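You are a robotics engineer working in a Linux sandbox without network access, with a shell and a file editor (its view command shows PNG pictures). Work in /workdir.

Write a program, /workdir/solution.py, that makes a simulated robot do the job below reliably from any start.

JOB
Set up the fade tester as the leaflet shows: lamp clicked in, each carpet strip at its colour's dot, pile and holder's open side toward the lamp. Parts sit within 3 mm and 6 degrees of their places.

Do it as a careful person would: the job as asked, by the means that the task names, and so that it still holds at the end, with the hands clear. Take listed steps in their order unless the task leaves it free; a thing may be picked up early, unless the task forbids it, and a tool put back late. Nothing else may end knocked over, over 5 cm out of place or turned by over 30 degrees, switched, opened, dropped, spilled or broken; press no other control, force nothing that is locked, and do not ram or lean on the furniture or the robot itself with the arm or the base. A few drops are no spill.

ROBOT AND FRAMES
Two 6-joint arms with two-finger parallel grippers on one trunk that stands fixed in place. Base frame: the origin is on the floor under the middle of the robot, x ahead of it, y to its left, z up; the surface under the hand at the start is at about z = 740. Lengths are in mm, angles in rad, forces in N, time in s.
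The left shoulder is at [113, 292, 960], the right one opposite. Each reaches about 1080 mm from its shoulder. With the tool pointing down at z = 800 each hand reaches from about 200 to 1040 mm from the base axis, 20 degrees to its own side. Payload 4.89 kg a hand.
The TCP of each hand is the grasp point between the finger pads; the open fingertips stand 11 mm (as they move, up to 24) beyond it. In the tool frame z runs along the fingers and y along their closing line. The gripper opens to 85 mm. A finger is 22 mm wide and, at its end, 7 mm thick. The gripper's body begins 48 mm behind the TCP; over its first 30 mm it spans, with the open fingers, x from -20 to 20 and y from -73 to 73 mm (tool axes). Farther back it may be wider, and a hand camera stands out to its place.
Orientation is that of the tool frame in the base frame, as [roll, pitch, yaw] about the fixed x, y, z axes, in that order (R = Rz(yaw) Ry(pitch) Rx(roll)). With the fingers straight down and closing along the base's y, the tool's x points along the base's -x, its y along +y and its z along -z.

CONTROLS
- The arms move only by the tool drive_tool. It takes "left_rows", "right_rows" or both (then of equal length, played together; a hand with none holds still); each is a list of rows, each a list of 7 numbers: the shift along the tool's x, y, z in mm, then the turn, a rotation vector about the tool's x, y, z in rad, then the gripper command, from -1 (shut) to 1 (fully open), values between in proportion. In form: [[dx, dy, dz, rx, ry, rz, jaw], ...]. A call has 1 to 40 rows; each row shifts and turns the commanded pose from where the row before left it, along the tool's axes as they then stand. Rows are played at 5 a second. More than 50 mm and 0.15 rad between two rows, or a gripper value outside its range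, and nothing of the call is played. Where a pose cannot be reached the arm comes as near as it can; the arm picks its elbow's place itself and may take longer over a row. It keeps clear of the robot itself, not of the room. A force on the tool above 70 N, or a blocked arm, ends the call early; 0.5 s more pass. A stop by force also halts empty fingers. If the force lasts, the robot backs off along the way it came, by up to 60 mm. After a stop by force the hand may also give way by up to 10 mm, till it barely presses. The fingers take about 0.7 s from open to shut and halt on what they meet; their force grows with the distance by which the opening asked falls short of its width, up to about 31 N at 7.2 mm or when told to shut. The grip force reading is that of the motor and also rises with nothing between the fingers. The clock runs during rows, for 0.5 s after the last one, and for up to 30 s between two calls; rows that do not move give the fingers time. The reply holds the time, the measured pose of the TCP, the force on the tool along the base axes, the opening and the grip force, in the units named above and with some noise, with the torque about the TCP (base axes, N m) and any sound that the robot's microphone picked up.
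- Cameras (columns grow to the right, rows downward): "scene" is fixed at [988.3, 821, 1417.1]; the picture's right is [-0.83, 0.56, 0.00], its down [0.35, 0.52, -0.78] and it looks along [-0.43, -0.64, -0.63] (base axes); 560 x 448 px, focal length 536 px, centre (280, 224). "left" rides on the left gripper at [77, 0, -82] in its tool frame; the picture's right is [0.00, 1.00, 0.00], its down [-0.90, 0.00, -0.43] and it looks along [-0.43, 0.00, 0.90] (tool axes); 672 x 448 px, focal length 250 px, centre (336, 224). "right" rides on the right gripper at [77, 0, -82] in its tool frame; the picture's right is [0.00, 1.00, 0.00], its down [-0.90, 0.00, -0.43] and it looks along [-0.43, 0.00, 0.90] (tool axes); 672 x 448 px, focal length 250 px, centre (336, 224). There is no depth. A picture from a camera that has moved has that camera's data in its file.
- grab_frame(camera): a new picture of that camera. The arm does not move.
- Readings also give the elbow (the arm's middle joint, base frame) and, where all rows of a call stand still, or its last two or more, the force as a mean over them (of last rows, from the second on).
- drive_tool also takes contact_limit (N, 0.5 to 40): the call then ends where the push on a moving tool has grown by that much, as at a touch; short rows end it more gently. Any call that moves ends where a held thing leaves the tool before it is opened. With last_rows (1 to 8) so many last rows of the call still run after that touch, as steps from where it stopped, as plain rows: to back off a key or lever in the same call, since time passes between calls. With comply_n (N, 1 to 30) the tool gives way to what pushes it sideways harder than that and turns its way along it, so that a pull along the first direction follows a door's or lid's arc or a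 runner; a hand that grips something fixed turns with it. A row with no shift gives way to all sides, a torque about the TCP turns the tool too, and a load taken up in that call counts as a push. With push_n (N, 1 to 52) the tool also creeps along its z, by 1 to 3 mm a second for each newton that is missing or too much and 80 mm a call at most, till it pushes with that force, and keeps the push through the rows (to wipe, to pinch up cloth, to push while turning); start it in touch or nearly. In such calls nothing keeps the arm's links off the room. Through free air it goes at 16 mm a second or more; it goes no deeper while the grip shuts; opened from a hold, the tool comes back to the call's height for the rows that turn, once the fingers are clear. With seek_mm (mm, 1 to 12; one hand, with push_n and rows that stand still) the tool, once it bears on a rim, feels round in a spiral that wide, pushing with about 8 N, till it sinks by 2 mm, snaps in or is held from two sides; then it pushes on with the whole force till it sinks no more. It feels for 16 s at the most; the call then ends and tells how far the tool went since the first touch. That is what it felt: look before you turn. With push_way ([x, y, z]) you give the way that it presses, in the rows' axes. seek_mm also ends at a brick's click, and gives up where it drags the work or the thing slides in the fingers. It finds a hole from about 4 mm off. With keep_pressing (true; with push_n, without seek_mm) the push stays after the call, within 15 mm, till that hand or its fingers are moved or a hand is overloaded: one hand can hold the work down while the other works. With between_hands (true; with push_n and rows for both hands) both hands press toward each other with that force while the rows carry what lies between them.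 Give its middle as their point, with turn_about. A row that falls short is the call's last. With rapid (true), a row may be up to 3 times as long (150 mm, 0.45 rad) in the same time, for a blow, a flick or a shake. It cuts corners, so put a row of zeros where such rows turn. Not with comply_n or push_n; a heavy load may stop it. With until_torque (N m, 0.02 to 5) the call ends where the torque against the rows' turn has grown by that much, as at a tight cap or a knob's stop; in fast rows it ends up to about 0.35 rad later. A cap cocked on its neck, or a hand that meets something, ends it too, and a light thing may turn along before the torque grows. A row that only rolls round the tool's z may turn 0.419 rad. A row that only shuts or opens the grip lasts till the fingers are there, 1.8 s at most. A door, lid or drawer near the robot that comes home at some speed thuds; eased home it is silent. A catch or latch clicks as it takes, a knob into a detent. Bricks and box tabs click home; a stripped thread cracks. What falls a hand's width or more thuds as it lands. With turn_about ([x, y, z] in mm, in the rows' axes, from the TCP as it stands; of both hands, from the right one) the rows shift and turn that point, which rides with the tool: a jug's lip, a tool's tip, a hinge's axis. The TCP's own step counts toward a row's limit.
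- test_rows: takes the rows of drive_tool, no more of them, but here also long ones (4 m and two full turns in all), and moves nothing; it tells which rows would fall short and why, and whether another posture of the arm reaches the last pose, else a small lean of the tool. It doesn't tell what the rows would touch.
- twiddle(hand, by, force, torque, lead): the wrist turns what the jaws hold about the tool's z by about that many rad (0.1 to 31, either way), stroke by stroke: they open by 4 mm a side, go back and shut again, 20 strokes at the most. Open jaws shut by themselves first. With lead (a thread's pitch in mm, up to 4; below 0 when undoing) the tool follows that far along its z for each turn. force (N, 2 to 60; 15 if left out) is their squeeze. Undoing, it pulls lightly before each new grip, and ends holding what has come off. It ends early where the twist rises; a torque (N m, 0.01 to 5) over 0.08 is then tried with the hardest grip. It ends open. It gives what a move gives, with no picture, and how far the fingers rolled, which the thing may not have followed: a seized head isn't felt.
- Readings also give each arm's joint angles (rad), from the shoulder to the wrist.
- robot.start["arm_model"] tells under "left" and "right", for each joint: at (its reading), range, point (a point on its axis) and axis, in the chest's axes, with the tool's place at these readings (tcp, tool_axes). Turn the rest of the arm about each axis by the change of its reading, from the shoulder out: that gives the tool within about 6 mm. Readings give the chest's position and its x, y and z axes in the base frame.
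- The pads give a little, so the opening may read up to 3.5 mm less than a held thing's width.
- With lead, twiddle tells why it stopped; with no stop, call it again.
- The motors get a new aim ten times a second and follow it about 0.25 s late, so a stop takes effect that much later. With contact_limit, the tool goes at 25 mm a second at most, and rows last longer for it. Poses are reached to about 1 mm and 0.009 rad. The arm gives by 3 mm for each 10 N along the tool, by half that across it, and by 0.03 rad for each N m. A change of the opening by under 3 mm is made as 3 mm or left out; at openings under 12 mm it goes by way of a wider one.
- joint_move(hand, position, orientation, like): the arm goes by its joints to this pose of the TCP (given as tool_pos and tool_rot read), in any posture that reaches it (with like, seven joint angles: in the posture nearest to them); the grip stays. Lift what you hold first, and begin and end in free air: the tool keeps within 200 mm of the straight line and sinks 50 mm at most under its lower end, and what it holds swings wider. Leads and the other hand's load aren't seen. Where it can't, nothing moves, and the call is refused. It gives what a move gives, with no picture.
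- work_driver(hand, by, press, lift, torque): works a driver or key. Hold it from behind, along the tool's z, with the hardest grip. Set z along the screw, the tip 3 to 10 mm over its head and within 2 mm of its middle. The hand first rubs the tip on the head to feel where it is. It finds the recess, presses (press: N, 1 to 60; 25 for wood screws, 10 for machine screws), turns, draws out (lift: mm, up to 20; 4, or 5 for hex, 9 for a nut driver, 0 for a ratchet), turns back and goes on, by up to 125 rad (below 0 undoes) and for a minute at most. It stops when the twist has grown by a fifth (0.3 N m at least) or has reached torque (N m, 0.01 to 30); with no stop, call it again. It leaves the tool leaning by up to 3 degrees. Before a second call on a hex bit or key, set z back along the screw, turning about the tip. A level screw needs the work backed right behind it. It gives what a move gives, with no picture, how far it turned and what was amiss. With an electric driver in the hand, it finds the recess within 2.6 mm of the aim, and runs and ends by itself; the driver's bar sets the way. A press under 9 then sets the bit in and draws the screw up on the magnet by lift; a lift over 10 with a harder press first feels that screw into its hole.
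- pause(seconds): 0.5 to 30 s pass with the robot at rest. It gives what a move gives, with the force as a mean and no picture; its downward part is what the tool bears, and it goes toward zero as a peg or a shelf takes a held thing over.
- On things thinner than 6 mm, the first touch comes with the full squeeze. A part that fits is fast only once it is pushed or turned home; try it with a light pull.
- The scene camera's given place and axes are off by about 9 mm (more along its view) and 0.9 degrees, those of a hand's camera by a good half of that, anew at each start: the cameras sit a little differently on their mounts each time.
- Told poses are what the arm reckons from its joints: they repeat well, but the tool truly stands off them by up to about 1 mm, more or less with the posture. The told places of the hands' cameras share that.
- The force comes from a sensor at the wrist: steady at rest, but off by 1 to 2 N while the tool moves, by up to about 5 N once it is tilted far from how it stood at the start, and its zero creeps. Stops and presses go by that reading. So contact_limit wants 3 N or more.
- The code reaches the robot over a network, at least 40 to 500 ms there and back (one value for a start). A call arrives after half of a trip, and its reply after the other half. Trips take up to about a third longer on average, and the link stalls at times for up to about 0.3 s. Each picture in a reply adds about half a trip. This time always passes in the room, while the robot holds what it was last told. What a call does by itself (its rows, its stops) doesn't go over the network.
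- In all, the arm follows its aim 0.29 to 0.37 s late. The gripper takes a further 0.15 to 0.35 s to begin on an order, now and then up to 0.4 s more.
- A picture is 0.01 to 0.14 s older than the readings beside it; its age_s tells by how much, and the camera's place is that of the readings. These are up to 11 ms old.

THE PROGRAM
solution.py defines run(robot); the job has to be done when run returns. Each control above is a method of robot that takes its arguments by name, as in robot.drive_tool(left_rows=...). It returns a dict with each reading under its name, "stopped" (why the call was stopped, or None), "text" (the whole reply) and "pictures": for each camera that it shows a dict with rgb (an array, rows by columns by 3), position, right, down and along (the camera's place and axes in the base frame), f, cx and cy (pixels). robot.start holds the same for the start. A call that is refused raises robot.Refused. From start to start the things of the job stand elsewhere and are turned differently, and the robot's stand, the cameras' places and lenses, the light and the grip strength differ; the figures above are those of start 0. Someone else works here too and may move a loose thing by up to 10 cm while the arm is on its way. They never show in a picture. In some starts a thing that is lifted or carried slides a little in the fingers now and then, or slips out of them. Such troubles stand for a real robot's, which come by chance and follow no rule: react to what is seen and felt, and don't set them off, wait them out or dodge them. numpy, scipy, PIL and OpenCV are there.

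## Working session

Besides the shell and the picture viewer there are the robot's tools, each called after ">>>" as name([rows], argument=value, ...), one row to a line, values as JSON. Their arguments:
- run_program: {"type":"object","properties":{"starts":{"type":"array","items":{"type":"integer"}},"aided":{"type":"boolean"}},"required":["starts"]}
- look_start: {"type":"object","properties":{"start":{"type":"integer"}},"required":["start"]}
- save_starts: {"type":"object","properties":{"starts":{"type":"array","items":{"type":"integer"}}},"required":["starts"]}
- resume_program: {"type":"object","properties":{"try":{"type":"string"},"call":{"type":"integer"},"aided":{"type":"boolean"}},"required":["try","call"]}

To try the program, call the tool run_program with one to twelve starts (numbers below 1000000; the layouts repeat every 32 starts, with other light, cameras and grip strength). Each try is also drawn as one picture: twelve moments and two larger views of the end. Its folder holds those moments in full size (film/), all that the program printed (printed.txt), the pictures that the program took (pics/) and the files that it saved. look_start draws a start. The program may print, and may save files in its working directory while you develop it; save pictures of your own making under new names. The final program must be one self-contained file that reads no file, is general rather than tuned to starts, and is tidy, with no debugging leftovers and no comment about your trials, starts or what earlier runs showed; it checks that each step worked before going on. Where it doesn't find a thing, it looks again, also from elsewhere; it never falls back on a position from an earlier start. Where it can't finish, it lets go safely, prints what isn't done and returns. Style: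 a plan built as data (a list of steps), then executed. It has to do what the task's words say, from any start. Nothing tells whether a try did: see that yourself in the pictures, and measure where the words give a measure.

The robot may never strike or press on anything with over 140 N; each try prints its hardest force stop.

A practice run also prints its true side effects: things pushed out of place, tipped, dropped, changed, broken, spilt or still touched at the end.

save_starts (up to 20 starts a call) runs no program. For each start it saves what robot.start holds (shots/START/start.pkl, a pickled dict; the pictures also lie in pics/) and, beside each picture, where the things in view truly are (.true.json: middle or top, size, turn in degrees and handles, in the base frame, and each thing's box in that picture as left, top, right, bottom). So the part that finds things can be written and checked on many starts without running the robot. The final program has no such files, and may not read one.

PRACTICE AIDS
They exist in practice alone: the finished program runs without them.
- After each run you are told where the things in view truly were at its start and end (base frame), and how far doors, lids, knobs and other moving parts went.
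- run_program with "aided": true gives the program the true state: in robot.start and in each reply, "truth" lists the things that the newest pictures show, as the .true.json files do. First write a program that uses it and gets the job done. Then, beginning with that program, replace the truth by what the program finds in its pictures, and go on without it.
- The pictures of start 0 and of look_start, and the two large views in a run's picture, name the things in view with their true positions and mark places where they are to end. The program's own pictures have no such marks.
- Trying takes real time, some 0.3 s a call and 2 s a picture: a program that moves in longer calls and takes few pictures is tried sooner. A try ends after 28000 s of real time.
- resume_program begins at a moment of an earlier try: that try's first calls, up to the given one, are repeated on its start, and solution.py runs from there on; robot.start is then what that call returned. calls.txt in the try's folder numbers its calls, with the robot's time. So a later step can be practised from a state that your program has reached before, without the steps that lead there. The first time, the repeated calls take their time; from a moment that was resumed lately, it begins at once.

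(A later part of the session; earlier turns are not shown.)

```bash
cd /workdir && cat src/e_arm.py src/f_room.py
```

```text
# ---------------------------------------------------------------- the arms

class Trouble(Exception):
    """A step went wrong; it may be tried again."""


class Stuck(Exception):
    """The job cannot be finished."""


def pointing_down(position, yaw, lean=0.0):
    """A tool pose with its camera toward yaw, leaning by lean toward the camera's side."""
    out = heading(yaw)
    return frame(position, np.column_stack([out, cross(-UP, out), -UP]) @ spin((0, -lean, 0)))


def way_out(tool):
    """The steepest way up along which the open fingers leave what is between them."""
    return unit(UP - tool[2, 1] * tool[:3, 1])


class Arm:
    """One arm: where it can reach, and the calls that move it."""

    def __init__(self, robot, hand, on_reply):
        self.robot, self.hand, self.on_reply = robot, hand, on_reply
        model = robot.start["arm_model"][hand]
        points, axes = np.array(model["point"]), np.array(model["axis"])
        self.base = points[0] + robot.start["chest position"]
        self.offset = (points[5] - points[0]) @ axes[1]
        self.upper, self.fore = (np.linalg.norm(cross(points[b] - points[a], axes[1]))
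                                 for a, b in ((1, 3), (3, 4)))
        self.wrist = abs((points[6] - points[5]) @ axes[5])
        self.tool_length = abs((model["tcp"] - points[5]) @ axes[6])
        self.roll_limit = model["range"][6][1] - 0.06
        self.bias = np.zeros(3)
        self.held, self.grip, self.grasp = None, None, None
        self.busy = False
        self.read(robot.start)
        self.aim = self.pose.copy()
        self.jaw = 1.0

    def read(self, reply):
        turn = Rotation.from_euler("xyz", reply[self.hand + "_tool_rot"]).as_matrix()
        self.pose = frame(self.bias + reply[self.hand + "_tool_pos"], turn)
        self.gap = reply[self.hand + "_finger_gap"]
        self.force = np.array(reply[self.hand + "_contact_force"])
        if self.held:
            self.held.pose = self.pose @ self.grip

    def correct(self, shift):
        """Shift the arm's reckoning so that it agrees with the other arm's."""
        self.bias = self.bias + shift
        self.pose, self.aim = shifted(self.pose, shift), shifted(self.aim, shift)

    def _wrist(self, position, along):
        """The wrist's middle, the normal of the arm's plane and the tool's x at no roll."""
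        middle = position - self.tool_length * along
        away = middle - self.base
        share = self.offset / max(math.hypot(away[0], away[1]), abs(self.offset) + 1e-3)
        normal = heading(math.atan2(away[1], away[0]) - math.asin(share) + math.pi / 2)
        return middle, normal, unit(cross(normal, along))

    def roll(self, pose):
        zero = self._wrist(pose[:3, 3], pose[:3, 2])[2]
        return math.atan2(cross(zero, pose[:3, 0]) @ pose[:3, 2], zero @ pose[:3, 0])

    def posture(self, pose):
        """The elbow's bend and the arm as balls (x, y, z, radius) for a tool pose; None if out of reach."""
        middle, normal, zero = self._wrist(pose[:3, 3], pose[:3, 2])
        knuckle = middle + self.wrist * zero
        end = knuckle - self.offset * normal
        out = cross(normal, UP)
        ahead, above = (end - self.base) @ out, end[2] - self.base[2]
        cosine = (ahead ** 2 + above ** 2 - self.upper ** 2 - self.fore ** 2) / (2 * self.upper * self.fore)
        if not math.cos(2.76) < cosine < math.cos(0.22) or ahead < 60:
            return None
        if abs(self.roll(pose)) > self.roll_limit or abs(normal @ pose[:3, 2]) > 0.9:
            return None
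        bend = math.acos(cosine)
        lift = math.atan2(ahead, above) - math.atan2(self.fore * math.sin(bend), self.upper + self.fore * cosine)
        elbow = self.base + self.upper * (math.sin(lift) * out + math.cos(lift) * UP)
        wrist = [middle - 15 * pose[:3, 2], middle + 50 * zero, knuckle + 15 * zero, (knuckle + end) / 2]
        forearm = [end + share * (elbow - end) for share in (0, 0.15, 0.3, 0.45, 0.6, 0.8, 1)]
        radii = (50, 44, 50, 44, 60, 48, 48, 48, 50, 56, 70, 70)
        return bend, np.column_stack([[*wrist, *forearm, elbow + self.offset * normal], radii])

    def within_reach(self, pose, bend=0.4):
        """The pose, drawn toward the arm's base till the elbow has a bend, and rolled off the wrist's stop."""
        for _ in range(30):
            roll = self.roll(pose)
            pose = pose @ turned(z=np.clip(roll, 0.01 - self.roll_limit, self.roll_limit - 0.01) - roll)
            posture = self.posture(pose)
            if (posture and posture[0] > bend) or apart(pose, frame(self.base)) < 500:
                break
            pose = shifted(pose, 20 * unit((self.base - pose[:3, 3]) * (1, 1, 0)))
        return pose

    def between(self, start, end, shares):
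        """Poses on the straight way between two, rolling the way that the wrist allows."""
        first, last = self.roll(start), self.roll(end)
        poses = []
        for share in shares:
            position = start[:3, 3] + share * (end[:3, 3] - start[:3, 3])
            along = unit(start[:3, 2] + share * (end[:3, 2] - start[:3, 2]))
            x = spin(along * (first + share * (last - first))) @ self._wrist(position, along)[2]
            poses.append(frame(position, np.column_stack([x, cross(along, x), along])))
        return poses

    def line(self, start, end, step=40.0, ease=True):
        """The poses of the rows from one pose to another."""
        count = max(1, math.ceil(np.linalg.norm(end[:3, 3] - start[:3, 3]) / step - 1e-6))
        while True:
            shares = np.arange(1, count + 1) / count
            if ease:
                shares = shares - 0.6 * np.sin(2 * math.pi * shares) / (2 * math.pi)
            poses = self.between(start, end, shares)
            pairs = list(zip([start] + poses, poses))
            shift = max(np.linalg.norm(b[:3, 3] - a[:3, 3]) for a, b in pairs)
            turn = max(np.linalg.norm(spin_of(a[:3, :3].T @ b[:3, :3])) for a, b in pairs)
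            excess = max(shift / (step + 1e-3), turn / 0.145)
            if excess <= 1 or count > 400:
                return poses
            count = max(count + 1, int(count * min(excess, 40)))

    def play(self, poses, **options):
        """Drive through poses, one a row. Gives why the arm stopped early, or None."""
        for start in range(0, len(poses), 40):
            some = poses[start:start + 40]
            steps = [inverse(a) @ b for a, b in zip([self.aim] + some, some)]
            rows = [[*map(float, step[:3, 3]), *map(float, spin_of(step[:3, :3])), self.jaw] for step in steps]
            reply = self.robot.drive_tool(**{self.hand + "_rows": rows}, **options)
            self.on_reply(reply)
            stopped = reply["stopped"]
            self.aim = (self.pose if stopped else some[-1]).copy()
            if self.held and ("left the tool" in (stopped or "") or self.gap < self.grasp.width - 8):
                part, self.held = self.held, None
                part.lose()
                raise Trouble(f"the {part.name} slipped out of the fingers")
            if stopped:
                return stopped
        return None

    def move(self, *waypoints, step=45.0):
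        """Go through free air by straight lines."""
        poses = []
        for start, end in zip((self.aim, *waypoints), waypoints):
            poses += self.line(start, end, step)
        stopped = self.play(poses + poses[-1:])
        if stopped:
            raise Trouble(stopped)
        error = inverse(self.aim) @ self.pose
        error = np.concatenate([error[:3, 3], spin_of(error[:3, :3])])
        self.aim = self.aim @ nudge(error * (0.3 if np.linalg.norm(error[:3]) < 1.5 else 1.0))
        if np.linalg.norm(error[:3]) > 10:
            raise Trouble(f"the {self.hand} arm fell short")

    def settle(self, goal, point):
        """Go to a near pose, and correct until a point of the tool frame is truly over its place."""
        self.move(goal, step=15)
        for enough in (0.55, 0.8, 0.8):
            miss = (carry(goal, point) - carry(self.pose, point)) * (1, 1, 0)
            if np.linalg.norm(miss) < enough:
                break
            self.play([shifted(self.aim, 0.7 * miss)] * 2)

    def feel(self, way, limit, step=2.0):
        """Move by way until something pushes back with limit newtons. True at such a touch."""
        start = self.aim.copy()
        stopped = self.play(self.line(start, shifted(start, way), step, ease=False), contact_limit=limit)
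        if stopped and "as was asked" not in stopped:
            raise Trouble(stopped)
        if stopped:
            way = unit(np.asarray(way, float))
            self.aim = shifted(start, way * ((self.pose[:3, 3] - start[:3, 3]) @ way))
        return bool(stopped)

    def open_to(self, gap):
        """Set the opening that the next rows ask for."""
        self.jaw = float(np.clip(gap / 42.7 - 1, -1, 1))

    def fingers(self, gap):
        self.open_to(gap)
        self.play([self.aim] * 4)

    def let_go(self):
        """Open the fingers a little wider than their last hold, and draw back."""
        self.held = None
        self.fingers(max(self.gap + 4, min(self.grasp.opening, self.grasp.width + 14)))
        self.busy = False
        self.move(self.within_reach(shifted(self.aim, 45 * way_out(self.aim)), 0.22), step=15)


# ---------------------------------------------------------------- keeping clear, choosing grips

@functools.lru_cache(maxsize=64)
def hand_balls(gap):
    """The gripper and its camera as balls (x, y, z, radius) in the tool frame."""
    tip, half = fingertip(gap), gap / 2
    balls = [(0, 0, -102, 39), (0, 0, -135, 42), (0, 0, -180, 44), (0, 0, -78, 30),
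             (83, 0, -94, 31), (52, 0, -118, 24)]
    for side in (-1, 1):
        balls += [(x, side * (half + 3.5), tip - back, 4) for x in (-7, 0, 7) for back in (4, 12, 20, 28)]
        balls += [(x, side * (half + 9), tip - 39, 9) for x in (-5, 5)]
        balls += [(x, side * (half + 19), tip - 55, 13) for x in (-4, 4)]
        balls += [(x, side * (half + 2), tip - 54, 10) for x in (-10, 10)]
        balls += [(0, side * (half / 4 + 50), -75, 13), (0, side * (0.6 * half + 36), tip / 2 - 65, 12)]
        balls += [(0, side * 22, -70, 21), (0, side * 38, -84, 14)]
    return np.array(balls, float)


class Obstacles:
    """The table, some solids, each with its pose before it, and the other arm as balls."""

    def __init__(self, solids, balls=()):
        self.back = np.array([inverse(solid[0]) for solid in solids])
        self.sizes = np.array([solid[1:] for solid in solids], float)
        self.balls = balls

    def gaps(self, points):
        """How far points are from the nearest solid; below zero inside one."""
        local = points @ self.back[:, :3, :3].transpose(0, 2, 1) + self.back[:, None, :3, 3]
        over = np.abs(local[..., :2]) - self.sizes[:, None, :2]
        level = np.linalg.norm(np.maximum(over, 0), axis=2) + np.minimum(over.max(2), 0) - self.sizes[:, 2:3]
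        height = np.maximum(self.sizes[:, 3:4] - local[..., 2], local[..., 2] - self.sizes[:, 4:5])
        outside = np.hypot(np.maximum(level, 0), np.maximum(height, 0))
        return (outside + np.minimum(np.maximum(level, height), 0)).min(0)

    def clearance(self, arm, pose, balls):
        """The least room round an arm at a pose; far below zero where it cannot reach."""
        posture = arm.posture(pose)
        if posture is None:
            return -1e3
        points = np.vstack([carry(pose, balls[:, :3]), posture[1][:, :3]])
        radii = np.concatenate([balls[:, 3], posture[1][:, 3]])
        room = (np.minimum(self.gaps(points), points[:, 2] - TABLE + 2) - radii).min()
        if len(self.balls):
            others = np.linalg.norm(points[:, None] - self.balls[:, :3], axis=2) - self.balls[:, 3]
            room = min(room, (others.min(1) - radii).min() - 15)
        return float(room)


def route(arm, obstacles, balls, goal, middle, floor):
    """Waypoints from the arm's aim to goal that keep clear: up, across and down. None if none do.

    The way across keeps over floor where the arm reaches so high, and near middle if it must bend.
    """
    start = arm.aim
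    ends = [obstacles.clearance(arm, pose, balls) for pose in (start, goal)]
    need = [min(14.0, room - 1.5) for room in ends]
    if ends[1] < -5:
        return None

    def free(a, b, first, last):
        length = np.linalg.norm(b[:3, 3] - a[:3, 3]) + 110 * abs(arm.roll(b) - arm.roll(a))
        length += 200 * np.linalg.norm(b[:3, 2] - a[:3, 2])
        shares = np.linspace(0, 1, int(length // 18) + 3)[1:]
        wanted = np.minimum(14.0, np.minimum(first + 0.1 * length * shares, last + 0.1 * length * (1 - shares)))
        poses = arm.between(a, b, shares)
        return all(obstacles.clearance(arm, poses[i], balls) >= wanted[i]
                   for i in np.argsort(np.abs(shares - 0.5)))

    def rises(pose, room):
        found = [(0, pose, room)]
        for rise in (25, 50, 80, 115, 155, 200, 260):
            higher = shifted(pose, rise * UP)
            here = obstacles.clearance(arm, higher, balls)
            if here < min(room, 2.0) and (here < -100 or room >= 0):
                break
            found.append((rise, higher, min(14.0, here - 1.5)))
        best = max(entry[2] for entry in found)
        found = [entry for entry in found if entry[2] >= min(best, 6.0)]
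        return [entry for entry in found if entry[1][2, 3] >= floor] or found[::-1]

    starts, goals = rises(start, need[0]), rises(goal, need[1])
    pairs = sorted(((a, b) for a in starts for b in goals), key=lambda pair: pair[0][0] + pair[1][0])
    for (_, a, first), (_, b, last) in pairs:
        if free(a, b, first, last):
            return [a, b, goal]
    half = arm.between(start, goal, [0.5])[0]
    roll = arm.roll(half)
    for height in (0, 70, 150):
        for place in [half[:3, 3] - 120 * unit((half[:3, 3] - arm.base) * (1, 1, 0))] + \
                     [middle + 170 * heading(k * math.pi / 4) for k in range(8)]:
            position = np.array([*place[:2], max(start[2, 3], goal[2, 3], 940) + height])
            via = pointing_down(position, 0)
            via = via @ turned(z=roll - arm.roll(via))
            if obstacles.clearance(arm, via, balls) < 14:
                continue
            a = next((a for _, a, first in starts if free(a, via, first, 14)), None)
            b = next((b for _, b, last in goals if free(via, b, 14, last)), None)
            if a is not None and b is not None:
                return [a, via, b, goal]
    return None


class Grasp(namedtuple("Grasp", "cost tool twist width opening plain")):
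    """A way to hold a part.

    tool: the tool's pose in the part's frame; twist: how the closing fingers turn the part, where
    they come at it askew; plain: from above and little leant, so good for putting it in its seat.
    """

    @property
    def balls(self):
        return hand_balls(self.opening)

    def approach(self, pose):
        """The tool's pose round a part, before the fingers close."""
        return pose @ self.twist @ self.tool

    def fitted(self, kind, pose):
        """This grasp of a part in a pose, drawn back to keep the fingertips off the floor; or None."""
        tool = pose @ self.tool
        if tool[2, 2] > -0.42 or abs(tool[2, 1]) > 0.6 or (self.twist[0, 0] < 1 and abs(pose[2, 2]) < 0.99):
            return None
        tips = carry(tool, [(x, y, fingertip(self.width)) for x, y in rectangle(11, self.width / 2 + 3)])
        short = max(0.0, kind.lowest(pose) + 1.5 - tips[:, 2].min())
        return self._replace(tool=inverse(pose) @ shifted(tool, short * way_out(tool))) if short < 14 else None


def pinch_point(kind, from_top, hold, yaw, lean):
    """Where the fingers pinch a part, in a frame that has the end they come from at the top."""
    if kind is LID:
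        hold = hold - 11 * abs(math.sin(lean)) if from_top else 9
    elif kind is LAMP and not from_top:
        hold += 10
    aside = 15 * heading(yaw) * math.copysign(1, lean) * (kind is HOLDER and abs(math.sin(yaw)) > 0.5)
    return (kind.height - hold) * UP + aside


@functools.lru_cache
def grasps(kind):
    """The ways to hold a part by one of its ends, the plainest first."""
    found = []
    ends = [(np.eye(4), kind.hold, 0)] + [(kind.flip(x=1), kind.hold, 4)] * (not kind.reversible)
    if kind.height > 60:
        ends += [(end, hold + 22, cost + 5) for end, hold, cost in ends]
    for (end, hold, end_cost), degrees in itertools.product(ends, [*range(-70, 71, 10), -55, -45, 45, 55]):
        from_top, lean = end[2, 2] > 0, math.radians(degrees)
        half_x, half_y, radius = kind.solids[-1 if from_top or kind is LAMP else 0][:3]
        closings = [(0, 2 * (half_y + radius), 0, 0)] + [(math.pi, 2 * half_y, 0, 3)] * (kind.turns == 1)
        askew = (0, -0.1, 0.1, -0.25, 0.25) if end_cost == 0 and abs(degrees) >= 30 and not kind.foot else (0,)
        closings += [(yaw, 2 * half_x, twist, 4 + 40 * abs(twist))
                     for yaw in (math.pi / 2, -math.pi / 2) for twist in askew if not kind.round]
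        for yaw, width, twist, closing_cost in closings:
            pinch = pinch_point(kind, from_top, hold, yaw, lean)
            tool = end @ pointing_down(pinch, yaw, lean) @ frame((0, 0, 9 - fingertip(width)))
            plain = end_cost == 0 and not twist and abs(degrees) <= (60 if kind is LAMP else 40)
            cost = end_cost + closing_cost + abs(degrees) / 5 + 0.5 * (degrees < 0)
            found += [Grasp(cost + extra, tool, frame(pinch) @ turned(z=twist) @ frame(-pinch), width,
                            min(85, round(width + margin + 12 * abs(twist))), plain)
                      for margin, extra in ((20, 0), (11, 3))]
    return sorted(found, key=lambda grasp: grasp.cost)


def tool_cost(arm, obstacles, tool, balls, rises):
    """How awkward it is to go down to a tool pose; infinite where it cannot be done."""
    if tool[2, 2] > -0.3:
        return math.inf
    room, out = 1e3, way_out(tool)
    for rise in rises:
        room = min(room, obstacles.clearance(arm, shifted(tool, rise * out), balls))
        if room < -3:
            return math.inf
    stretch = max(0.0, 0.6 - arm.posture(tool)[0])
    crowding = 2.5 * max(0.0, 3 - room) + 0.35 * max(0.0, 12 - room) + 0.03 * max(0.0, 40 - room)
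    return crowding + 0.3 * abs(arm.roll(tool)) + 6 * stretch + 10 * abs(tool[2, 1])


def cheapest(options):
    """Of entries that begin with a cost, the one with the least, or None if none is finite."""
    return min((entry for entry in options if entry[0] < math.inf), key=lambda entry: entry[0], default=None)
```

```bash
cd /workdir && cat src/g_scene.py; cat devhooks.py
```

```text
# ---------------------------------------------------------------- what is on the table

# A place for a part: its pose in a fixture's frame (with no fixture, in the base frame), the
# heights over it at which the part's foot has to enter something, and the tester's slot.
Place = namedtuple("Place", "fixture pose gates slot")

STOCK = (LAMP, AMBER, CLEAR, LID) + (HOLDER, HOOD) * 4
SUPPORTS = {LID: CLEAR, STRIP: HOLDER, HOOD: STRIP}


def yaws(whole, step):
    return np.radians(np.arange(0, whole, step))


def variants(kind, places):
    """The places, and those of the tester and the stand also in each turn in which a part is alike."""
    return [place._replace(pose=pose) for place in places
            for pose in (kind.alike(place.pose) if place.gates[0] else [place.pose])]


class Scene:
    """Where the fixtures and the parts are, as far as the pictures have shown it."""

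    def __init__(self):
        self.fixtures, self.parts, self.dots = {}, [], []
        self.stand = self.area = None
        self.clicked = False

    @property
    def tester(self):
        return self.fixtures[TESTER]

    @property
    def lost(self):
        return [part for part in self.parts if part.lost]

    def seated(self, kind, slot):
        return next((part for part in self.parts if part.kind is kind and part.seated and part.slot == slot), None)

    def blockers(self, *without):
        """The things that may stand in a camera's way."""
        return ([(shape, pose) for shape, pose in self.fixtures.items() if shape not in without]
                + [(part.kind.shape, part.pose) for part in self.parts if not part.lost and part not in without])

    def solids(self, *without):
        solids = tester_solids(self.tester) + rack_solids(self.fixtures[RACK]) + leaflet_solids(self.fixtures[LEAFLET])
        if self.stand is not None:
            solids += stand_solids(self.stand)
        return solids + [solid for part in self.parts if not part.lost and part not in without for solid in part.solids]

    def room(self, part, pose):
        """The gap between a part in a pose and all else but the table; below zero where they overlap."""
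        points = carry(pose, np.vstack([part.kind.hull, part.kind.centre]))
        return float(Obstacles(self.solids(part)).gaps(points).min())

    # ------------------------------------------------------------ places

    def where(self, place):
        return place.pose if place.fixture is None else self.fixtures[place.fixture] @ place.pose

    def seat(self, kind, slot):
        pose = frame(kind.seat * UP)
        if slot is not None:
            pose = turned(z=slot * math.pi / 2) @ frame((SLOT_RADIUS, 0, 0)) @ pose
        return Place(TESTER, pose, [gate - kind.seat for gate in kind.gates], slot)

    def free_seats(self, part):
        """The seats that are ready for a part."""
        kind = part.kind
        slots = [None] if kind.round else [slot for slot in range(4) if part.colour in (None, self.dots[slot])]
        return [self.seat(kind, slot) for slot in slots if self.seated(kind, slot) in (None, part)
                and (kind not in SUPPORTS or self.seated(SUPPORTS[kind], slot))]

    def stores(self, part):
        """The free places in the rack or the stand, for a part that is kept there."""
        places = []
        if part.kind is STRIP:
            places = [Place(RACK, standing(x, 0, yaw, STRIP.foot), [21.2], None)
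                      for x in RACK_PLACES for yaw in (0, math.pi)]
        elif part.kind is LAMP and self.stand is not None:
            places = [Place(None, self.stand @ frame(LAMP.foot * UP), [12.0], None)]
        return [place for place in places
                if all(each is part or each.lost or apart(each.pose, self.where(place)) > 25 for each in self.parts)]

    def rests(self, part):
        """Places to put a part down: upright, or on its side if it has to be turned over."""
        kind, middle = part.kind, self.tester[:3, 3]
        if kind.foot and part.pose[2, 2] > -0.5:
            return self.stores(part)
        steps = np.arange(-400, 401, 20)
        spots = np.array([(middle[0] + x, middle[1] + y, TABLE + 10) for x in steps for y in steps])
        spots = spots[self.area.find_simplex(spots[:, :2]) >= 0]
        obstacles = Obstacles(self.solids(part))
        room = np.minimum(obstacles.gaps(spots), obstacles.gaps(spots + 90 * UP) - 25)
        merit = np.minimum(room, 75) - 0.15 * np.maximum(0, np.hypot(spots[:, 0], spots[:, 1]) - 680)
        ups = kind.sides()[:2] if part.pose[2, 2] < -0.5 else [UP]
        places = []
        for _ in range(5):
            spot = spots[merit.argmax()]
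            merit[np.linalg.norm(spots - spot, axis=1) < 70] = -1e3
            poses = [shifted(kind.resting(up, yaw), spot * (1, 1, 0)) for up in ups for yaw in yaws(360, 30)]
            places += [Place(None, pose, [0.0], None) for pose in poses if self.room(part, pose) > 12]
        return places

    # ------------------------------------------------------------ finding

    def take_stock(self, views):
        """Find the leaflet, the rack and the parts. False if the pictures do not show the first two."""
        plan = Plan(views, self.tester[:3, 3], 500)
        leaflet = find_fixture(plan, LEAFLET, [standing(0, 0, yaw) @ turned(x=LEAFLET_SLOPE) for yaw in yaws(360, 2)],
                               (5, 5, 5, 0.03, 0.03, 0.03), {0: (100, 3), 1: (6, 2)})
        rack = find_rack(plan)
        if leaflet is None or rack is None:
            return False
        self.fixtures.update({LEAFLET: leaflet, RACK: rack})
        self.find_strips(views)
        self.parts += [Part(kind, self.tester, lost=True) for kind in STOCK]
        found = []
        for kind in dict.fromkeys(STOCK):
            poses = [kind.resting(UP, yaw, TABLE + kind.foot) for yaw in yaws(360 / (kind.turns or 360), 10)]
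            lowest = TABLE + kind.foot + kind.height / 2
            for _, pose in plan.likeliest(kind.shape, poses, STOCK.count(kind) + 5, lowest=lowest):
                value, pose = fit_and_judge(views, Part(kind, pose), pose, self.blockers(), upright=True)
                found.append((value - kind.sure, kind, pose))
        for lead, kind, pose in sorted(found, key=lambda entry: -entry[0]):
            part = next((part for part in self.lost if part.kind is kind), None)
            if part and lead > 0 and self.room(part, pose) > 0:
                part.pose, part.lost = pose, False
                if kind is LAMP:
                    self.stand = standing(*pose[:2, 3])
        self.area = Delaunay([part.middle[:2] for part in self.parts] + list(carry(self.tester, 60 * np.eye(3))[:, :2]))
        return True

    def find_strips(self, views):
        self.parts = [Part(STRIP, self.fixtures[RACK] @ frame((x, 0, STRIP.foot))) for x in RACK_PLACES]
        for part in self.parts:
            value, part.pose = fit_and_judge(views, part, part.pose, self.blockers(part), upright=True)
            part.lost = value < STRIP.sure - 0.06
        piles = {part: strip_colours(views, part.pose, self.blockers(part))[0] for part in self.parts if not part.lost}
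        piles = {part: colours for part, colours in piles.items() if len(colours)}
        names = dict(zip(piles, name_hues([hue(colours) for colours in piles.values()])))
        others = [name for name in HUES if name not in names.values()]
        for part in self.parts:
            part.lost, part.colour = part not in names, names.get(part) or others.pop()

    def search(self, views, middle):
        """Look for the lost parts round a place: in their seats, at rest on any face, or leaning."""
        plan = Plan(views, middle, 240)
        if any(part.kind is STRIP for part in self.lost) and self.missing(views, RACK, self.fixtures[RACK], RACK):
            rack = find_rack(plan)
            self.fixtures[RACK] = self.fixtures[RACK] if rack is None else rack
        floors = [0.0] + [DECK - TABLE + rise for rise in (0, 12) if apart(frame(middle), self.tester) < 260]
        for part in self.lost:
            kind, blockers = part.kind, self.blockers(part)
            found = []
            for place in self.free_seats(part) + self.stores(part):
                value, pose = fit_and_judge(views, part, self.where(place), blockers, upright=True)
                error = inverse(self.where(place)) @ pose
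                if np.linalg.norm(error[:3, 3]) < 3:
                    home = place.fixture is TESTER and (kind.turns != 1 or error[0, 0] > 0)
                    found.append((value + 0.04, pose, place if home else None))
            flat = [UP] + [-UP] * (not kind.reversible) + kind.sides()
            for ups, free in ((flat, False), (slants(kind), True)):
                if max((entry[0] for entry in found), default=0) > kind.sure + 0.12:
                    break
                guesses = resting_guesses(plan, kind, ups, floors + [8.0] * (not free), 3 if free else 6)
                for guess in [guess for guess in guesses if self.room(part, guess) > -8][:10]:
                    value, pose = fit_and_judge(views, part, guess, blockers, free=free)
                    if self.at_rest(part, pose):
                        found.append((value - 0.04 * free, pose, None))
            value, pose, place = max(found, key=lambda entry: entry[0], default=(0, None, None))
            if value > kind.sure:
                part.confirmed = np.linalg.norm(carry(pose, kind.centre) - part.middle) < 3
                part.pose, part.lost = pose, False
                if place and (kind is not LAMP or self.clicked):
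                    part.seated, part.slot = True, place.slot

    def at_rest(self, part, pose):
        """Whether a part could lie so: inside nothing, and borne by the table or by something else."""
        room, over = self.room(part, pose), part.kind.lowest(pose) - TABLE
        flat = np.abs(pose[2, :3]).max() > 0.98 or (part.kind.round and abs(pose[2, 2]) < 0.2)
        return room > -4 and over > -3 and (room < 8 or (over < 3 and (flat or part.kind is LID)))

    def missing(self, views, shape, pose, thing):
        """Whether the pictures show a thing's place well, and the thing is not there."""
        blockers = self.blockers(thing)
        value, count = evidence(views, shape, pose, blockers)
        if value > 0.15 or count < 0.4 * len(shape.edges(np.array([200.0, 200.0, 400.0]))[0]):
            return False
        pose = refine(views, shape, pose, (2, 2, 1, 0, 0, 0.03), blockers)
        return evidence(views, shape, pose, blockers)[0] < 0.1

    def check(self, views, *without):
        """Mark the parts as lost that near pictures show to be gone."""
        for part in self.parts:
            near = [view for view in views if np.linalg.norm(view.camera[:3, 3] - part.middle) < 380]
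            if not (part.lost or part.confirmed or part in without) and self.missing(near, part.kind.shape, part.pose, part):
                part.lose()

    # ------------------------------------------------------------ measuring from near by

    def sight_fixture(self, view, shape):
        """Take a fixture's pose afresh from a picture; what is seated on it goes along."""
        before, blockers = self.fixtures[shape], self.blockers(shape)
        pose = sweep([view], shape, before, {0: (5, 1), 1: (5, 1), 2: (1, 1)}, blockers)
        pose = refine([view], shape, pose, (2, 2, 0.7, 0, 0, 0.004), blockers)
        if evidence([view], shape, pose, blockers)[0] < 0.22:
            return False
        self.move_fixture(shape, pose)
        return True

    def move_fixture(self, shape, pose):
        for part in self.parts:
            if part.seated and shape is TESTER:
                part.pose = pose @ inverse(self.tester) @ part.pose
        self.fixtures[shape] = pose

    def sight_loose(self, view, part):
        """Fit a loose part near where it was last seen. True if it is there, and the same way round."""
        kind, blockers = part.kind, self.blockers(part)
        upright = part.pose[2, 2] > 0.99
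        ranges = {0: (5, 0.7), 1: (5, 0.7)} if kind.round and upright else {0: (5, 1), 1: (5, 1), 5: (0.16, 0.04)}
        pose = sweep([view], kind.shape, part.pose, ranges, blockers, frame(part.middle))
        value, pose = fit_and_judge([view], part, pose, blockers, lead=0.04, upright=upright and not part.strayed)
        if value < 0.6 * kind.sure:
            part.lose()
            return False
        same = np.linalg.norm(spin_of(part.pose[:3, :3].T @ pose[:3, :3])) < 1
        part.pose = pose
        return same

    def aim_for(self, view, kind, place):
        """The pose in which a part has to go down, from what it goes into or onto."""
        target = self.where(place)
        support = self.seated(SUPPORTS.get(kind), place.slot) if place.fixture is TESTER else None
        if support is None:
            return target
        below = support.kind
        support.pose = refine([view], below.shape, support.pose, (1, 1, 0.3, 0.005, 0.01, 0.02), self.blockers(support))
        top = carry(support.pose, below.height * UP)
        turn = 0.0 if kind.round else wrap(2 * (yaw_of(support.pose) - yaw_of(target))) / 2
        return standing(top[0], top[1], yaw_of(target) + turn, target[2, 3])

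    def sight_put(self, view, part, place):
        """Check a part that has just been let go. True if it stands in its place."""
        kind, blockers = part.kind, self.blockers(part)
        part.pose = refine([view], kind.shape, part.pose, (1, 1, 1, 0.005, 0.01, 0.02), blockers)
        error = inverse(self.where(place)) @ part.pose
        near = np.linalg.norm(carry(error, kind.centre) - kind.centre) < 4 and error[2, 2] > math.cos(0.1)
        return near and evidence([view], kind.shape, part.pose, blockers)[0] > 0.5 * kind.sure




# ================================================================ dev hooks
import pickle as _pk, time as _tm, traceback as _tb, functools as _ft, sys as _sys
_LOG=open('log.txt','w');_REC=[];_VIEWS=[];_JOB=[None];_CUR={'t':0,'n':0}
np.set_printoptions(precision=2,suppress=True,linewidth=200)
def _log(*a): print('%6.1f'%_CUR['t'],*a,file=_LOG,flush=True)
def _six(p): return np.r_[p[:3,3],np.degrees(spin_of(p[:3,:3]))]
def _state(j):
    s=j.scene
    return dict(mounts={k:v.copy() for k,v in j.mounts.items()},tester=s.fixtures.get(TESTER),leaflet=s.fixtures.get(LEAFLET),rack=s.fixtures.get(RACK),stand=s.stand,dots=s.dots,clicked=s.clicked,
        area=None if s.area is None else s.area.points.copy(),bias={h:a.bias for h,a in j.arms.items()},working=j.working and j.working.hand,
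        parts=[(p.kind.name,p.pose.copy(),p.colour,p.slot,p.seated,p.lost,p.strayed) for p in s.parts],
        held={h:(s.parts.index(a.held),a.grip.copy(),a.grasp.width) for h,a in j.arms.items() if a.held})
_look=Job.look
def _look2(self,arm):
    v=_look(self,arm);v.index=len(_REC);_CUR['n']+=1
    _VIEWS.append(v if len(_VIEWS)<16 else None);_REC.append(dict(told=v.told,hand=arm.hand,tool=arm.pose.copy(),gap=arm.gap,by=_sys._getframe(1).f_code.co_name,state=_state(self),t=_CUR['t'],call=_CUR['n']));_log('look',v.index,arm.hand,_REC[-1]['by'],'call',_CUR['n'])
    return v
Job.look=_look2
_tr=Job.take_reply
def _tr2(self,reply):
    _tr(self,reply);_CUR['t']=reply['time'];_CUR['n']+=1
    if reply['stopped'] and 'as was asked' not in reply['stopped']:_log('   STOPPED',reply['stopped'])
    for l in reply['text'].splitlines():
        if not l.startswith(('time','left','right','chest','stopped')):_log('   TEXT',l)
Job.take_reply=_tr2
_feel=Arm.feel
def _feel2(self,way,limit,*a,**k):
    r=_feel(self,way,limit,*a,**k);j=_JOB[0]
    h=(inverse(j.scene.tester)@self.pose@self.grip)[:3,3] if self.held else self.pose[:3,3]
    _log('   feel',np.round(way,1),limit,'touch' if r else 'free',h,'F',self.force,'gap',self.gap);return r
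Arm.feel=_feel2
_ref=refine
def refine(views,shape,pose,spread,blockers=(),about=None,*a_,**k):
    r=_ref(views,shape,pose,spread,blockers,about,*a_,**k);f=_sys._getframe(1)
    while f.f_code.co_name in ('fit_part','fit_and_judge','<listcomp>'):f=f.f_back
    by=f.f_code.co_name
    if len(views)==1 and hasattr(views[0],'index') and (by in Job.__dict__ or by in Scene.__dict__):
        a=pose if about is None else about;e=evidence(views,shape,r,blockers)
        if by=='sight_held':pose=f.f_locals['part'].pose
        _log('   fit',by,'d',_six(inverse(a)@r@inverse(pose)@a),'at',r[:3,3],'ev %.2f %d'%e)
        _REC[views[0].index].setdefault('fits',[]).append((by,views[0].edges(shape,r,blockers)[2]))
    return r
def _d(x):
    if isinstance(x,(Kind,Part)):return x.name
    if isinstance(x,Arm):return x.hand
    if isinstance(x,Grasp):return 'grasp(w%.0f c%.1f tilt%.0f)'%(x.width,x.cost,math.degrees(math.acos(np.clip(-x.tool[2,2],-1,1))))
    if isinstance(x,Place):return 'place(%s %s %s)'%('T' if x.fixture is TESTER else 'R' if x.fixture else '-',x.pose[:3,3],x.slot)
    if isinstance(x,Step):return describe(x)
    if isinstance(x,np.ndarray):return x[:3,3] if x.shape==(4,4) else x
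    return '..' if isinstance(x,list) else x
def _wrap(name):
    f=getattr(Job,name)
    @_ft.wraps(f)
    def g(self,*a,**k):
        _log(name,*map(_d,a))
        try:return f(self,*a,**k)
        except (Trouble,Stuck) as e:_log('TROUBLE in',name,e);raise
    setattr(Job,name,g)
for _n in 'fit take put look_round find_lost look_about click inspect withdraw'.split():_wrap(_n)
_lose=Part.lose
def _lose2(self):_log('   LOST',self.name,self.middle,'by',_sys._getframe(1).f_code.co_name);_lose(self)
Part.lose=_lose2
def _after(name):
    f=getattr(Scene,name)
    def g(self,*a,**k):
        was=self.lost;t=_tm.process_time();r=f(self,*a,**k);_log(name,r,'cpu %.1f'%(_tm.process_time()-t))
        for p in was or self.parts:_log('     ',p.name,'LOST' if p.lost else '',p.middle,'up',p.pose[2,:3],'yaw %.0f'%math.degrees(yaw_of(p.pose)),'seated' if p.seated else '','ev %.2f %d'%evidence(a[0],p.kind.shape,p.pose,self.blockers(p)))
        return r
    setattr(Scene,name,g)
_after('take_stock');_after('search')
_init=Job.__init__
def _init2(self,robot):_JOB[0]=self;_init(self,robot)
Job.__init__=_init2
_run=run
def run(robot):
    t0=_tm.process_time()
    try:_run(robot)
    except Exception:_tb.print_exc(file=_LOG);print('EXC',_tb.format_exc()[-300:])
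    for r,v in zip(_REC,_VIEWS):
        if v:r['told']=v.told
    j=_JOB[0];_log('END cpu',_tm.process_time()-t0,'pics',len(_REC),'calls',_CUR.get('n'))
    _pk.dump(dict(rec=_REC,end=_state(j),start={k:v for k,v in robot.start.items() if k!='pictures'}),open('rec.pkl','wb'))
```

```bash
cd /workdir && cat src/h_job.py
```

```text
# ---------------------------------------------------------------- the job

# A step of the plan: what to do, with which kind of part, and at the dot of which colour.
Step = namedtuple("Step", "action kind colour", defaults=(None, None))
Way = namedtuple("Way", "cost arm part source grasp place")

PLAN = ([Step("fit", kind) for kind in (LAMP, AMBER, CLEAR, LID)]
        + [Step("fit", kind, colour) for kind in (HOLDER, STRIP, HOOD) for colour in HUES]
        + [Step("inspect")])
TRIES = 12
OVERHEAD = TABLE + 310
SURVEY = {"right": [(-40, -170), (-230, -140), (-220, 50), (110, -90)],
          "left": [(130, 40), (130, 210), (0, 240), (-150, 200)]}
# Sideways offsets at which a part is offered to an opening; each round begins with a new look.
PROBES = [[radius * heading(math.radians(angle)) for radius, angle in offsets] for offsets in (
    [(0, 0), (1.2, 0), (1.2, 120), (1.2, 240)], [(0, 0), (1.2, 60), (1.2, 180), (1.2, 300)],
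    [(2.4, angle) for angle in range(0, 360, 72)], [(2.4, angle) for angle in range(36, 360, 72)])]


def describe(step):
    if step.kind is None:
        return "the last look at the tester"
    return f"the {step.kind.name}" + (f" at the {step.colour} dot" if step.colour else "")


class Job:
    def __init__(self, robot):
        self.robot, self.scene = robot, Scene()
        self.arms = {hand: Arm(robot, hand, self.take_reply) for hand in HANDS}
        self.mounts = {name: np.eye(4) for name in robot.start["pictures"]}
        self.working = None
        self.inspected = False

    # ------------------------------------------------------------ senses

    def take_reply(self, reply):
        for arm in self.arms.values():
            arm.read(reply)
            if arm.held and arm.held.kind is LAMP and any(
                    "heard" in line and ("snap" in line or "click" in line) for line in reply["text"].splitlines()):
                self.scene.clicked = True

    def look(self, arm):
        picture = self.robot.grab_frame(camera=arm.hand)["pictures"][arm.hand]
        view = View(arm.hand, picture, self.mounts, arm.pose, arm.gap)
        view.correct(arm.bias)
        return view

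    def sight_held(self, arm, view):
        """Measure how the held part sits in the fingers: as gripped, slid along them, or tipped too."""
        part = arm.held
        shape, blockers = part.kind.shape, self.scene.blockers(part)
        top = frame(carry(part.pose, part.kind.height * UP), arm.pose[:3, :3])

        def fitted(pose, shift, tip):
            return refine([view], shape, pose, (shift, 0.5, shift, 0.004, tip, 0.01), blockers, top)
        firm = fitted(part.pose, 0.6, 0.006)
        slid = fitted(sweep([view], shape, firm, {0: (6, 0.5), 2: (15, 0.5)}, blockers, top), 1.0, 0.006)
        ranges = {0: (4, 0.8), 2: (4, 0.8), 4: (0.35, 1.0 / part.kind.height)}
        tipped = fitted(sweep([view], shape, slid, ranges, blockers, top), 1.0, 0.02)
        merits = [evidence([view], shape, pose, blockers)[0] - doubt
                  for pose, doubt in ((firm, 0), (slid, 0.025), (tipped, 0.075))]
        part.pose = (firm, slid, tipped)[int(np.argmax(merits))]
        arm.grip = inverse(arm.pose) @ part.pose

    # ------------------------------------------------------------ getting about

    def other(self, arm):
        return next(each for each in self.arms.values() if each is not arm)

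    def rest(self, arm):
        """Where an arm waits: drawn in, and high enough to be clear of all on the table."""
        side = math.copysign(1, arm.base[1])
        y = side * min(430.0, max(350.0, side * self.scene.tester[1, 3] + 330))
        return pointing_down((arm.base[0] + 320, max(y, -370.0), 1070), math.pi)

    def obstacles(self, arm, *without):
        other = self.other(arm)
        pose, balls = self.rest(other), hand_balls(85)
        balls = balls[balls[:, 3] > 12]
        hand = np.column_stack([carry(pose, balls[:, :3]), balls[:, 3]])
        return Obstacles(self.scene.solids(*without), np.vstack([hand, other.posture(pose)[1]]))

    def use(self, arm):
        """Clear the other arm out of the way."""
        if self.working is not arm:
            self.park(self.other(arm))
            self.working = arm

    def park(self, arm):
        goal = self.rest(arm)
        if np.linalg.norm(arm.aim[:3, 3] - goal[:3, 3]) < 8:
            return
        if self.scene.parts:
            self.travel(arm, goal)
        else:
            arm.move(shifted(arm.aim, max(0.0, goal[2, 3] - arm.aim[2, 3]) * UP), goal)

    def travel(self, arm, goal):
        """Go to a pose by a free way. An empty hand keeps over the tallest part, wherever that may stand."""
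        if arm.held:
            hull = carry(arm.grip, arm.held.kind.hull)
            balls, floor = np.vstack([hand_balls(arm.grasp.width), np.column_stack([hull, 0 * hull[:, 0]])]), TABLE
        else:
            balls = np.vstack([hand_balls(round(arm.gap)), hand_balls(round(42.7 * (arm.jaw + 1)))])
            floor = TABLE + CLEAR.height + 35
        way = route(arm, self.obstacles(arm, arm.held), balls, goal, self.scene.tester[:3, 3], floor)
        if way is None:
            raise Trouble(f"there is no free way for the {arm.hand} arm")
        arm.move(*[pose for before, pose in zip([arm.aim] + way, way) if not np.allclose(before, pose)] or [goal])

    # ------------------------------------------------------------ looking round

    def look_from(self, arm, place, yaw=math.pi, lean=0.0):
        """A picture from as near to a place as the arm can reach, before the table is known."""
        arm.move(arm.within_reach(pointing_down(place, yaw, lean)), step=48)
        return self.look(arm)

    def survey(self, arm, spread):
        middle = self.scene.tester[:3, 3] * (1, 1, 0)
        return [self.look_from(arm, middle + (spread * x, spread * y, OVERHEAD), lean=0.25 * (x > 100))
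                for x, y in SURVEY[arm.hand]]

    def calibrate_on_tester(self, arm):
        """Find the tester with a hand's camera and calibrate on it. Gives its pose and the pictures."""
        side = math.copysign(1, arm.base[1])
        for place in (self.scene.tester[:2, 3], (650, 100 * side), (480, -100 * side), (780, 300 * side)):
            place = np.array([*place, OVERHEAD])
            above = self.look_from(arm, place, math.atan2(*(arm.base - place)[1::-1]) + 1.3)
            score, rough = spot_tester(above, place, 300)
            if score < 0.4:
                continue
            middle = rough[:3, 3] * (1, 1, 0)
            back = math.atan2(*(arm.base - middle)[1::-1])
            if apart(rough, arm.aim) > 20:
                arm.move(arm.within_reach(shifted(arm.aim, (middle - arm.aim[:3, 3]) * (1, 1, 0))))
            near = [self.look_from(arm, middle + 60 * lean * heading(back) + (DECK + 126) * UP, back + turn, lean)
                    for turn, lean in ((1.3, 0), (0, 0.3), (-1.3, 0))]
            arm.move(arm.within_reach(shifted(arm.aim, (OVERHEAD - arm.aim[2, 3]) * UP)), step=48)
            tester = first_calibration(near, middle)
            if tester is None or evidence(near, TESTER, tester)[0] < 0.35:
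                continue
            if not self.scene.dots:
                self.scene.fixtures[TESTER] = tester
            views = near + [above] + self.survey(arm, 1.0)
            return calibrate(views, tester, (3, 2, 1.5, 1.5)), views
        raise Trouble("the tester cannot be found")

    def look_round(self):
        """Find the tester, calibrate both hand cameras on it, and find all else."""
        scene = self.scene
        start = [View(name, picture, self.mounts) for name, picture in self.robot.start["pictures"].items()]
        scene.fixtures[TESTER] = max((spot_tester(view, np.array([650, 0]), 400) for view in start),
                                     key=lambda found: found[0])[1]
        views = []
        for arm in self.arms.values():
            self.use(arm)
            tester, seen = self.calibrate_on_tester(arm)
            if views:
                for each in (arm, *seen):
                    each.correct(scene.tester[:3, 3] - tester[:3, 3])
            else:
                scene.fixtures[TESTER], scene.dots = tester, dot_colours(seen, tester)
            views += seen
        for spread in (0.6, 1.25):
            if scene.take_stock(views):
                return
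            views = []
            for arm in self.arms.values():
                self.use(arm)
                views += self.survey(arm, spread)
        if not scene.take_stock(views):
            raise Trouble("the leaflet or the rack cannot be found")

    def look_about(self, middle, twist=0.0):
        """Pictures of a place from up to four sides."""
        arm = min(self.arms.values(), key=lambda arm: apart(frame(middle), frame(arm.base)) - 120 * (arm is self.working))
        self.use(arm)
        arm.open_to(85)
        obstacles, views = self.obstacles(arm), []
        inward = unit((self.scene.tester[:3, 3] - middle) * (1, 1, 0))
        turns = (-2.2, -0.75, 0.75, 2.2)
        for turn in turns[::1 if arm.roll(arm.aim) > 0 else -1]:
            yaw = math.atan2(*(arm.base - middle)[1::-1]) + turn + twist
            place = (middle + 35 * heading(yaw)) * (1, 1, 0)
            poses = [arm.within_reach(pointing_down(place + (TABLE + height) * UP + shift * inward, yaw))
                     for shift in (0, 60, 120) for height in (200, 250, 310)]
            pose = next((pose for pose in poses if obstacles.clearance(arm, pose, hand_balls(85)) > 30), None)
            if pose is not None:
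                self.travel(arm, pose)
                views.append(self.look(arm))
        return views

    def find_lost(self):
        """Search for lost parts where they were last, then from other sides, then all over the table."""
        scene = self.scene
        while scene.lost:
            part, middle = scene.lost[0], scene.tester[:3, 3]
            last = part.middle
            around = [(middle + 250 * heading(angle), 0.0) for angle in yaws(360, 60)] + [(middle, 0.3)]
            for place, twist in [(last, 0.0), (last, 0.5)] + sorted(around, key=lambda entry: np.linalg.norm(entry[0] - last)):
                views = self.look_about(place, twist)
                if len(views) > 1:
                    scene.check(views)
                    scene.search(views, place)
                if not part.lost:
                    break
            else:
                raise Stuck(f"the {part.name} cannot be found")

    # ------------------------------------------------------------ choosing

    def best_way(self, part, places, limit, plain):
        """The cheapest way under a limit to take a part to one of some places, or None."""
        kind, best = part.kind, None
        sources = kind.alike(part.pose)
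        for arm in self.arms.values():
            obstacles = self.obstacles(arm, part)
            for grasp in grasps(kind):
                cost = grasp.cost + (arm is not self.working)
                if cost >= limit:
                    break
                if plain and not grasp.plain:
                    continue
                taking = cheapest((tool_cost(arm, obstacles, fitted.approach(source), fitted.balls, (0, 20, 45)), source, fitted)
                                  for source in sources for fitted in [grasp.fitted(kind, source)] if fitted)
                if taking is None or cost + taking[0] >= limit:
                    continue
                putting = self.best_place(arm, obstacles, taking[2].tool, grasp.balls, places)
                if putting and cost + taking[0] + putting[0] < limit:
                    limit = cost + taking[0] + putting[0]
                    best = Way(limit, arm, part, *taking[1:], putting[1])
        return best

    def best_place(self, arm, obstacles, tool, balls, places):
        return cheapest((tool_cost(arm, obstacles, self.scene.where(place) @ tool, balls, (0, 20, 45, place.gates[0] + 28, place.gates[0] + 53)), place)
                        for place in places)

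    def choose(self, parts, seat):
        """The best way to seat one of some parts, or else to put one down where it can be gripped anew."""
        seats = variants(parts[0].kind, [seat])
        way = cheapest(way for part in parts for way in [self.best_way(part, seats, 14, True)] if way)
        if way is None:
            ways = [self.best_way(part, seats, 30, True) for part in parts]
            ways += [self.best_way(part, variants(part.kind, self.scene.rests(part)), 60, False) for part in parts]
            way = min((way for way in ways if way), key=lambda way: way.cost + 8 * (way.place.fixture is not TESTER), default=None)
        if way is None:
            raise Trouble(f"there is no way to take the {parts[0].name}")
        return way

    # ------------------------------------------------------------ taking and putting

    def take(self, arm, part, grasp):
        """Grip a loose part and lift it."""
        self.use(arm)
        arm.grasp = grasp
        arm.open_to(grasp.opening)
        tool = grasp.approach(part.pose)
        self.travel(arm, shifted(tool, 45 * way_out(tool)))
        view = self.look(arm)
        if not self.scene.sight_loose(view, part):
            raise Trouble(f"the {part.name} is not as it was")
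        self.scene.check([view], part)
        if self.scene.lost:
            raise Trouble(f"the {self.scene.lost[0].name} is not where it was")
        tool = grasp.approach(part.pose)
        arm.settle(shifted(tool, 36 * way_out(tool)), (0, 0, 10))
        arm.busy = True
        if arm.feel(-36 * way_out(tool), 5, step=5):
            part.lose()
            raise Trouble(f"the fingers met something at the {part.name}")
        arm.fingers(0)
        if not -5 < arm.gap - grasp.width < 2.5:
            part.lose()
            raise Trouble(f"the fingers missed the {part.name}")
        offset = (inverse(arm.pose) @ tool)[:3, 3]
        arm.held, arm.grip = part, shifted(inverse(grasp.tool), offset * (1, 0, 1))
        part.confirmed = False
        arm.move(shifted(arm.aim, 30 * UP), step=12)

    def put(self, arm, place):
        """Bring the held part to a place, through each of its gates, let it go and check it."""
        scene, part = self.scene, arm.held
        above = place.gates[0] + 28
        self.travel(arm, shifted(scene.where(place), above * UP) @ inverse(arm.grip))
        for gate, then in zip(place.gates, [gate + 12 for gate in place.gates[1:]] + [-6]):
            self.enter(arm, place, gate, then)
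        if part.kind is LAMP and place.fixture is TESTER:
            self.click(arm)
        arm.let_go()
        view = self.look(arm)
        if place.fixture:
            scene.sight_fixture(view, place.fixture)
        if not scene.sight_put(view, part, place):
            part.lose()
            raise Trouble(f"the {part.name} did not stay in its place")
        part.seated, part.slot = place.fixture is TESTER, place.slot

    def enter(self, arm, place, gate, then):
        """Offer the held part to the opening at the height gate, and go on down to then, or home."""
        scene, part = self.scene, arm.held

        def height():
            return part.pose[2, 3] - scene.where(place)[2, 3]

        for offsets in PROBES:
            view = self.look(arm)
            self.sight_held(arm, view)
            if place.fixture and not scene.sight_fixture(view, place.fixture):
                raise Trouble(f"the place for the {part.name} is not where it was")
            target = scene.aim_for(view, part.kind, place)
            for offset in offsets:
                goal = shifted(target, offset + (gate + 4) * UP) @ inverse(arm.grip)
                if self.obstacles(arm, part).clearance(arm, shifted(goal, (max(then, 0) - gate - 4) * UP), hand_balls(arm.grasp.width)) < -3:
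                    raise Trouble(f"the {part.name} has slid too far in the fingers")
                if height() > gate + 10:
                    arm.move(shifted(goal, (height() - gate - 4) * UP), step=15)
                    arm.feel((gate + 5 - height()) * UP, 5, step=4)
                arm.settle(goal, arm.grip[:3, 3])
                touched = arm.feel((max(then, gate - 5) - height()) * UP, 4, step=1.5)
                if not touched and gate - 5 > then:
                    touched = arm.feel((then - height()) * UP, 6, step=3 if gate - then > 25 else 1.5)
                if (not touched and then > 0) or (then < 0 and self.bottom_out(arm, gate, height)):
                    return
                arm.move(shifted(arm.aim, (gate + 4 - height()) * UP), step=12)
        raise Trouble(f"the {part.name} does not go in")

    def bottom_out(self, arm, gate, height):
        """Whether the held part is right down. One that is in, but seems to stick, is looked at and pressed."""
        if abs(height()) > 1.8 and height() < gate - 4:
            self.sight_held(arm, self.look(arm))
            if height() > 1.8:
                arm.feel(-(height() + 8) * UP, 12, step=1.5)
        return height() < 2.2

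    def click(self, arm):
        """Press the lamp home. It is in once it snaps, or holds against a light pull."""
        start = arm.aim.copy()
        for _ in range(3):
            if not self.scene.clicked:
                arm.feel(-6 * UP, 25, step=0.7)
        arm.move(start, step=4)
        if not self.scene.clicked and not arm.feel(7 * UP, 3, step=0.7):
            raise Trouble("the lamp does not click in")
        self.scene.clicked = True

    def free_hand(self):
        """After a mishap: put down what the hand holds, or open it and draw it back."""
        arm = self.working
        if arm.held:
            places = variants(arm.held.kind, self.scene.rests(arm.held))
            found = self.best_place(arm, self.obstacles(arm, arm.held), inverse(arm.grip), arm.grasp.balls, places)
            if found is None:
                raise Stuck(f"there is nowhere to put down the {arm.held.name}")
            self.put(arm, found[1])
        elif arm.busy:
            arm.let_go()

    # ------------------------------------------------------------ the steps

    def slot(self, step):
        return self.scene.dots.index(step.colour) if step.colour else None

    def done(self, step):
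        if step.kind is None:
            return self.inspected and not self.scene.lost
        return bool(self.scene.dots) and self.scene.seated(step.kind, self.slot(step)) is not None

    def fit(self, step):
        """Take a part toward its seat; all the way, unless it needs a new grip."""
        self.inspected = False
        parts = [part for part in self.scene.parts
                 if part.kind is step.kind and not part.seated and part.colour in (None, step.colour)]
        way = self.choose(parts, self.scene.seat(step.kind, self.slot(step)))
        way.part.pose = way.source
        self.take(way.arm, way.part, way.grasp)
        self.put(way.arm, way.place)

    def inspect(self, _):
        """Look from all sides that every part is still in its place."""
        self.scene.check(self.look_about(self.scene.tester[:3, 3]))
        self.inspected = True

    def carry_out(self, plan):
        """Do the first step that is not done, again and again; a mishap may undo one."""
        tries = Counter()
        while not all(map(self.done, plan)):
            step = next(step for step in plan if not self.done(step))
            tries[step] += 1
            if tries[step] > TRIES:
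                raise Stuck(f"{describe(step)} failed {TRIES} times")
            try:
                self.free_hand()
                if self.scene.lost:
                    self.find_lost()
                elif not self.done(step):
                    getattr(self, step.action)(step)
            except Trouble as trouble:
                print(f"At {describe(step)}: {trouble}.")

    def withdraw(self):
        """Leave both hands empty and clear of the table."""
        for action in (self.free_hand, lambda: self.park(self.working)):
            try:
                action()
            except (Trouble, Stuck, self.robot.Refused) as trouble:
                print(f"While withdrawing: {trouble}.")


def run(robot):
    job = Job(robot)
    try:
        job.look_round()
        job.carry_out(PLAN)
    except (Trouble, Stuck, robot.Refused) as trouble:
        print(f"Stopped: {trouble}.")
    job.withdraw()
    left = [describe(step) for step in PLAN if not job.done(step)]
    print("Not done: " + "; ".join(left) + "." if left else "The fade tester is set up.")
```

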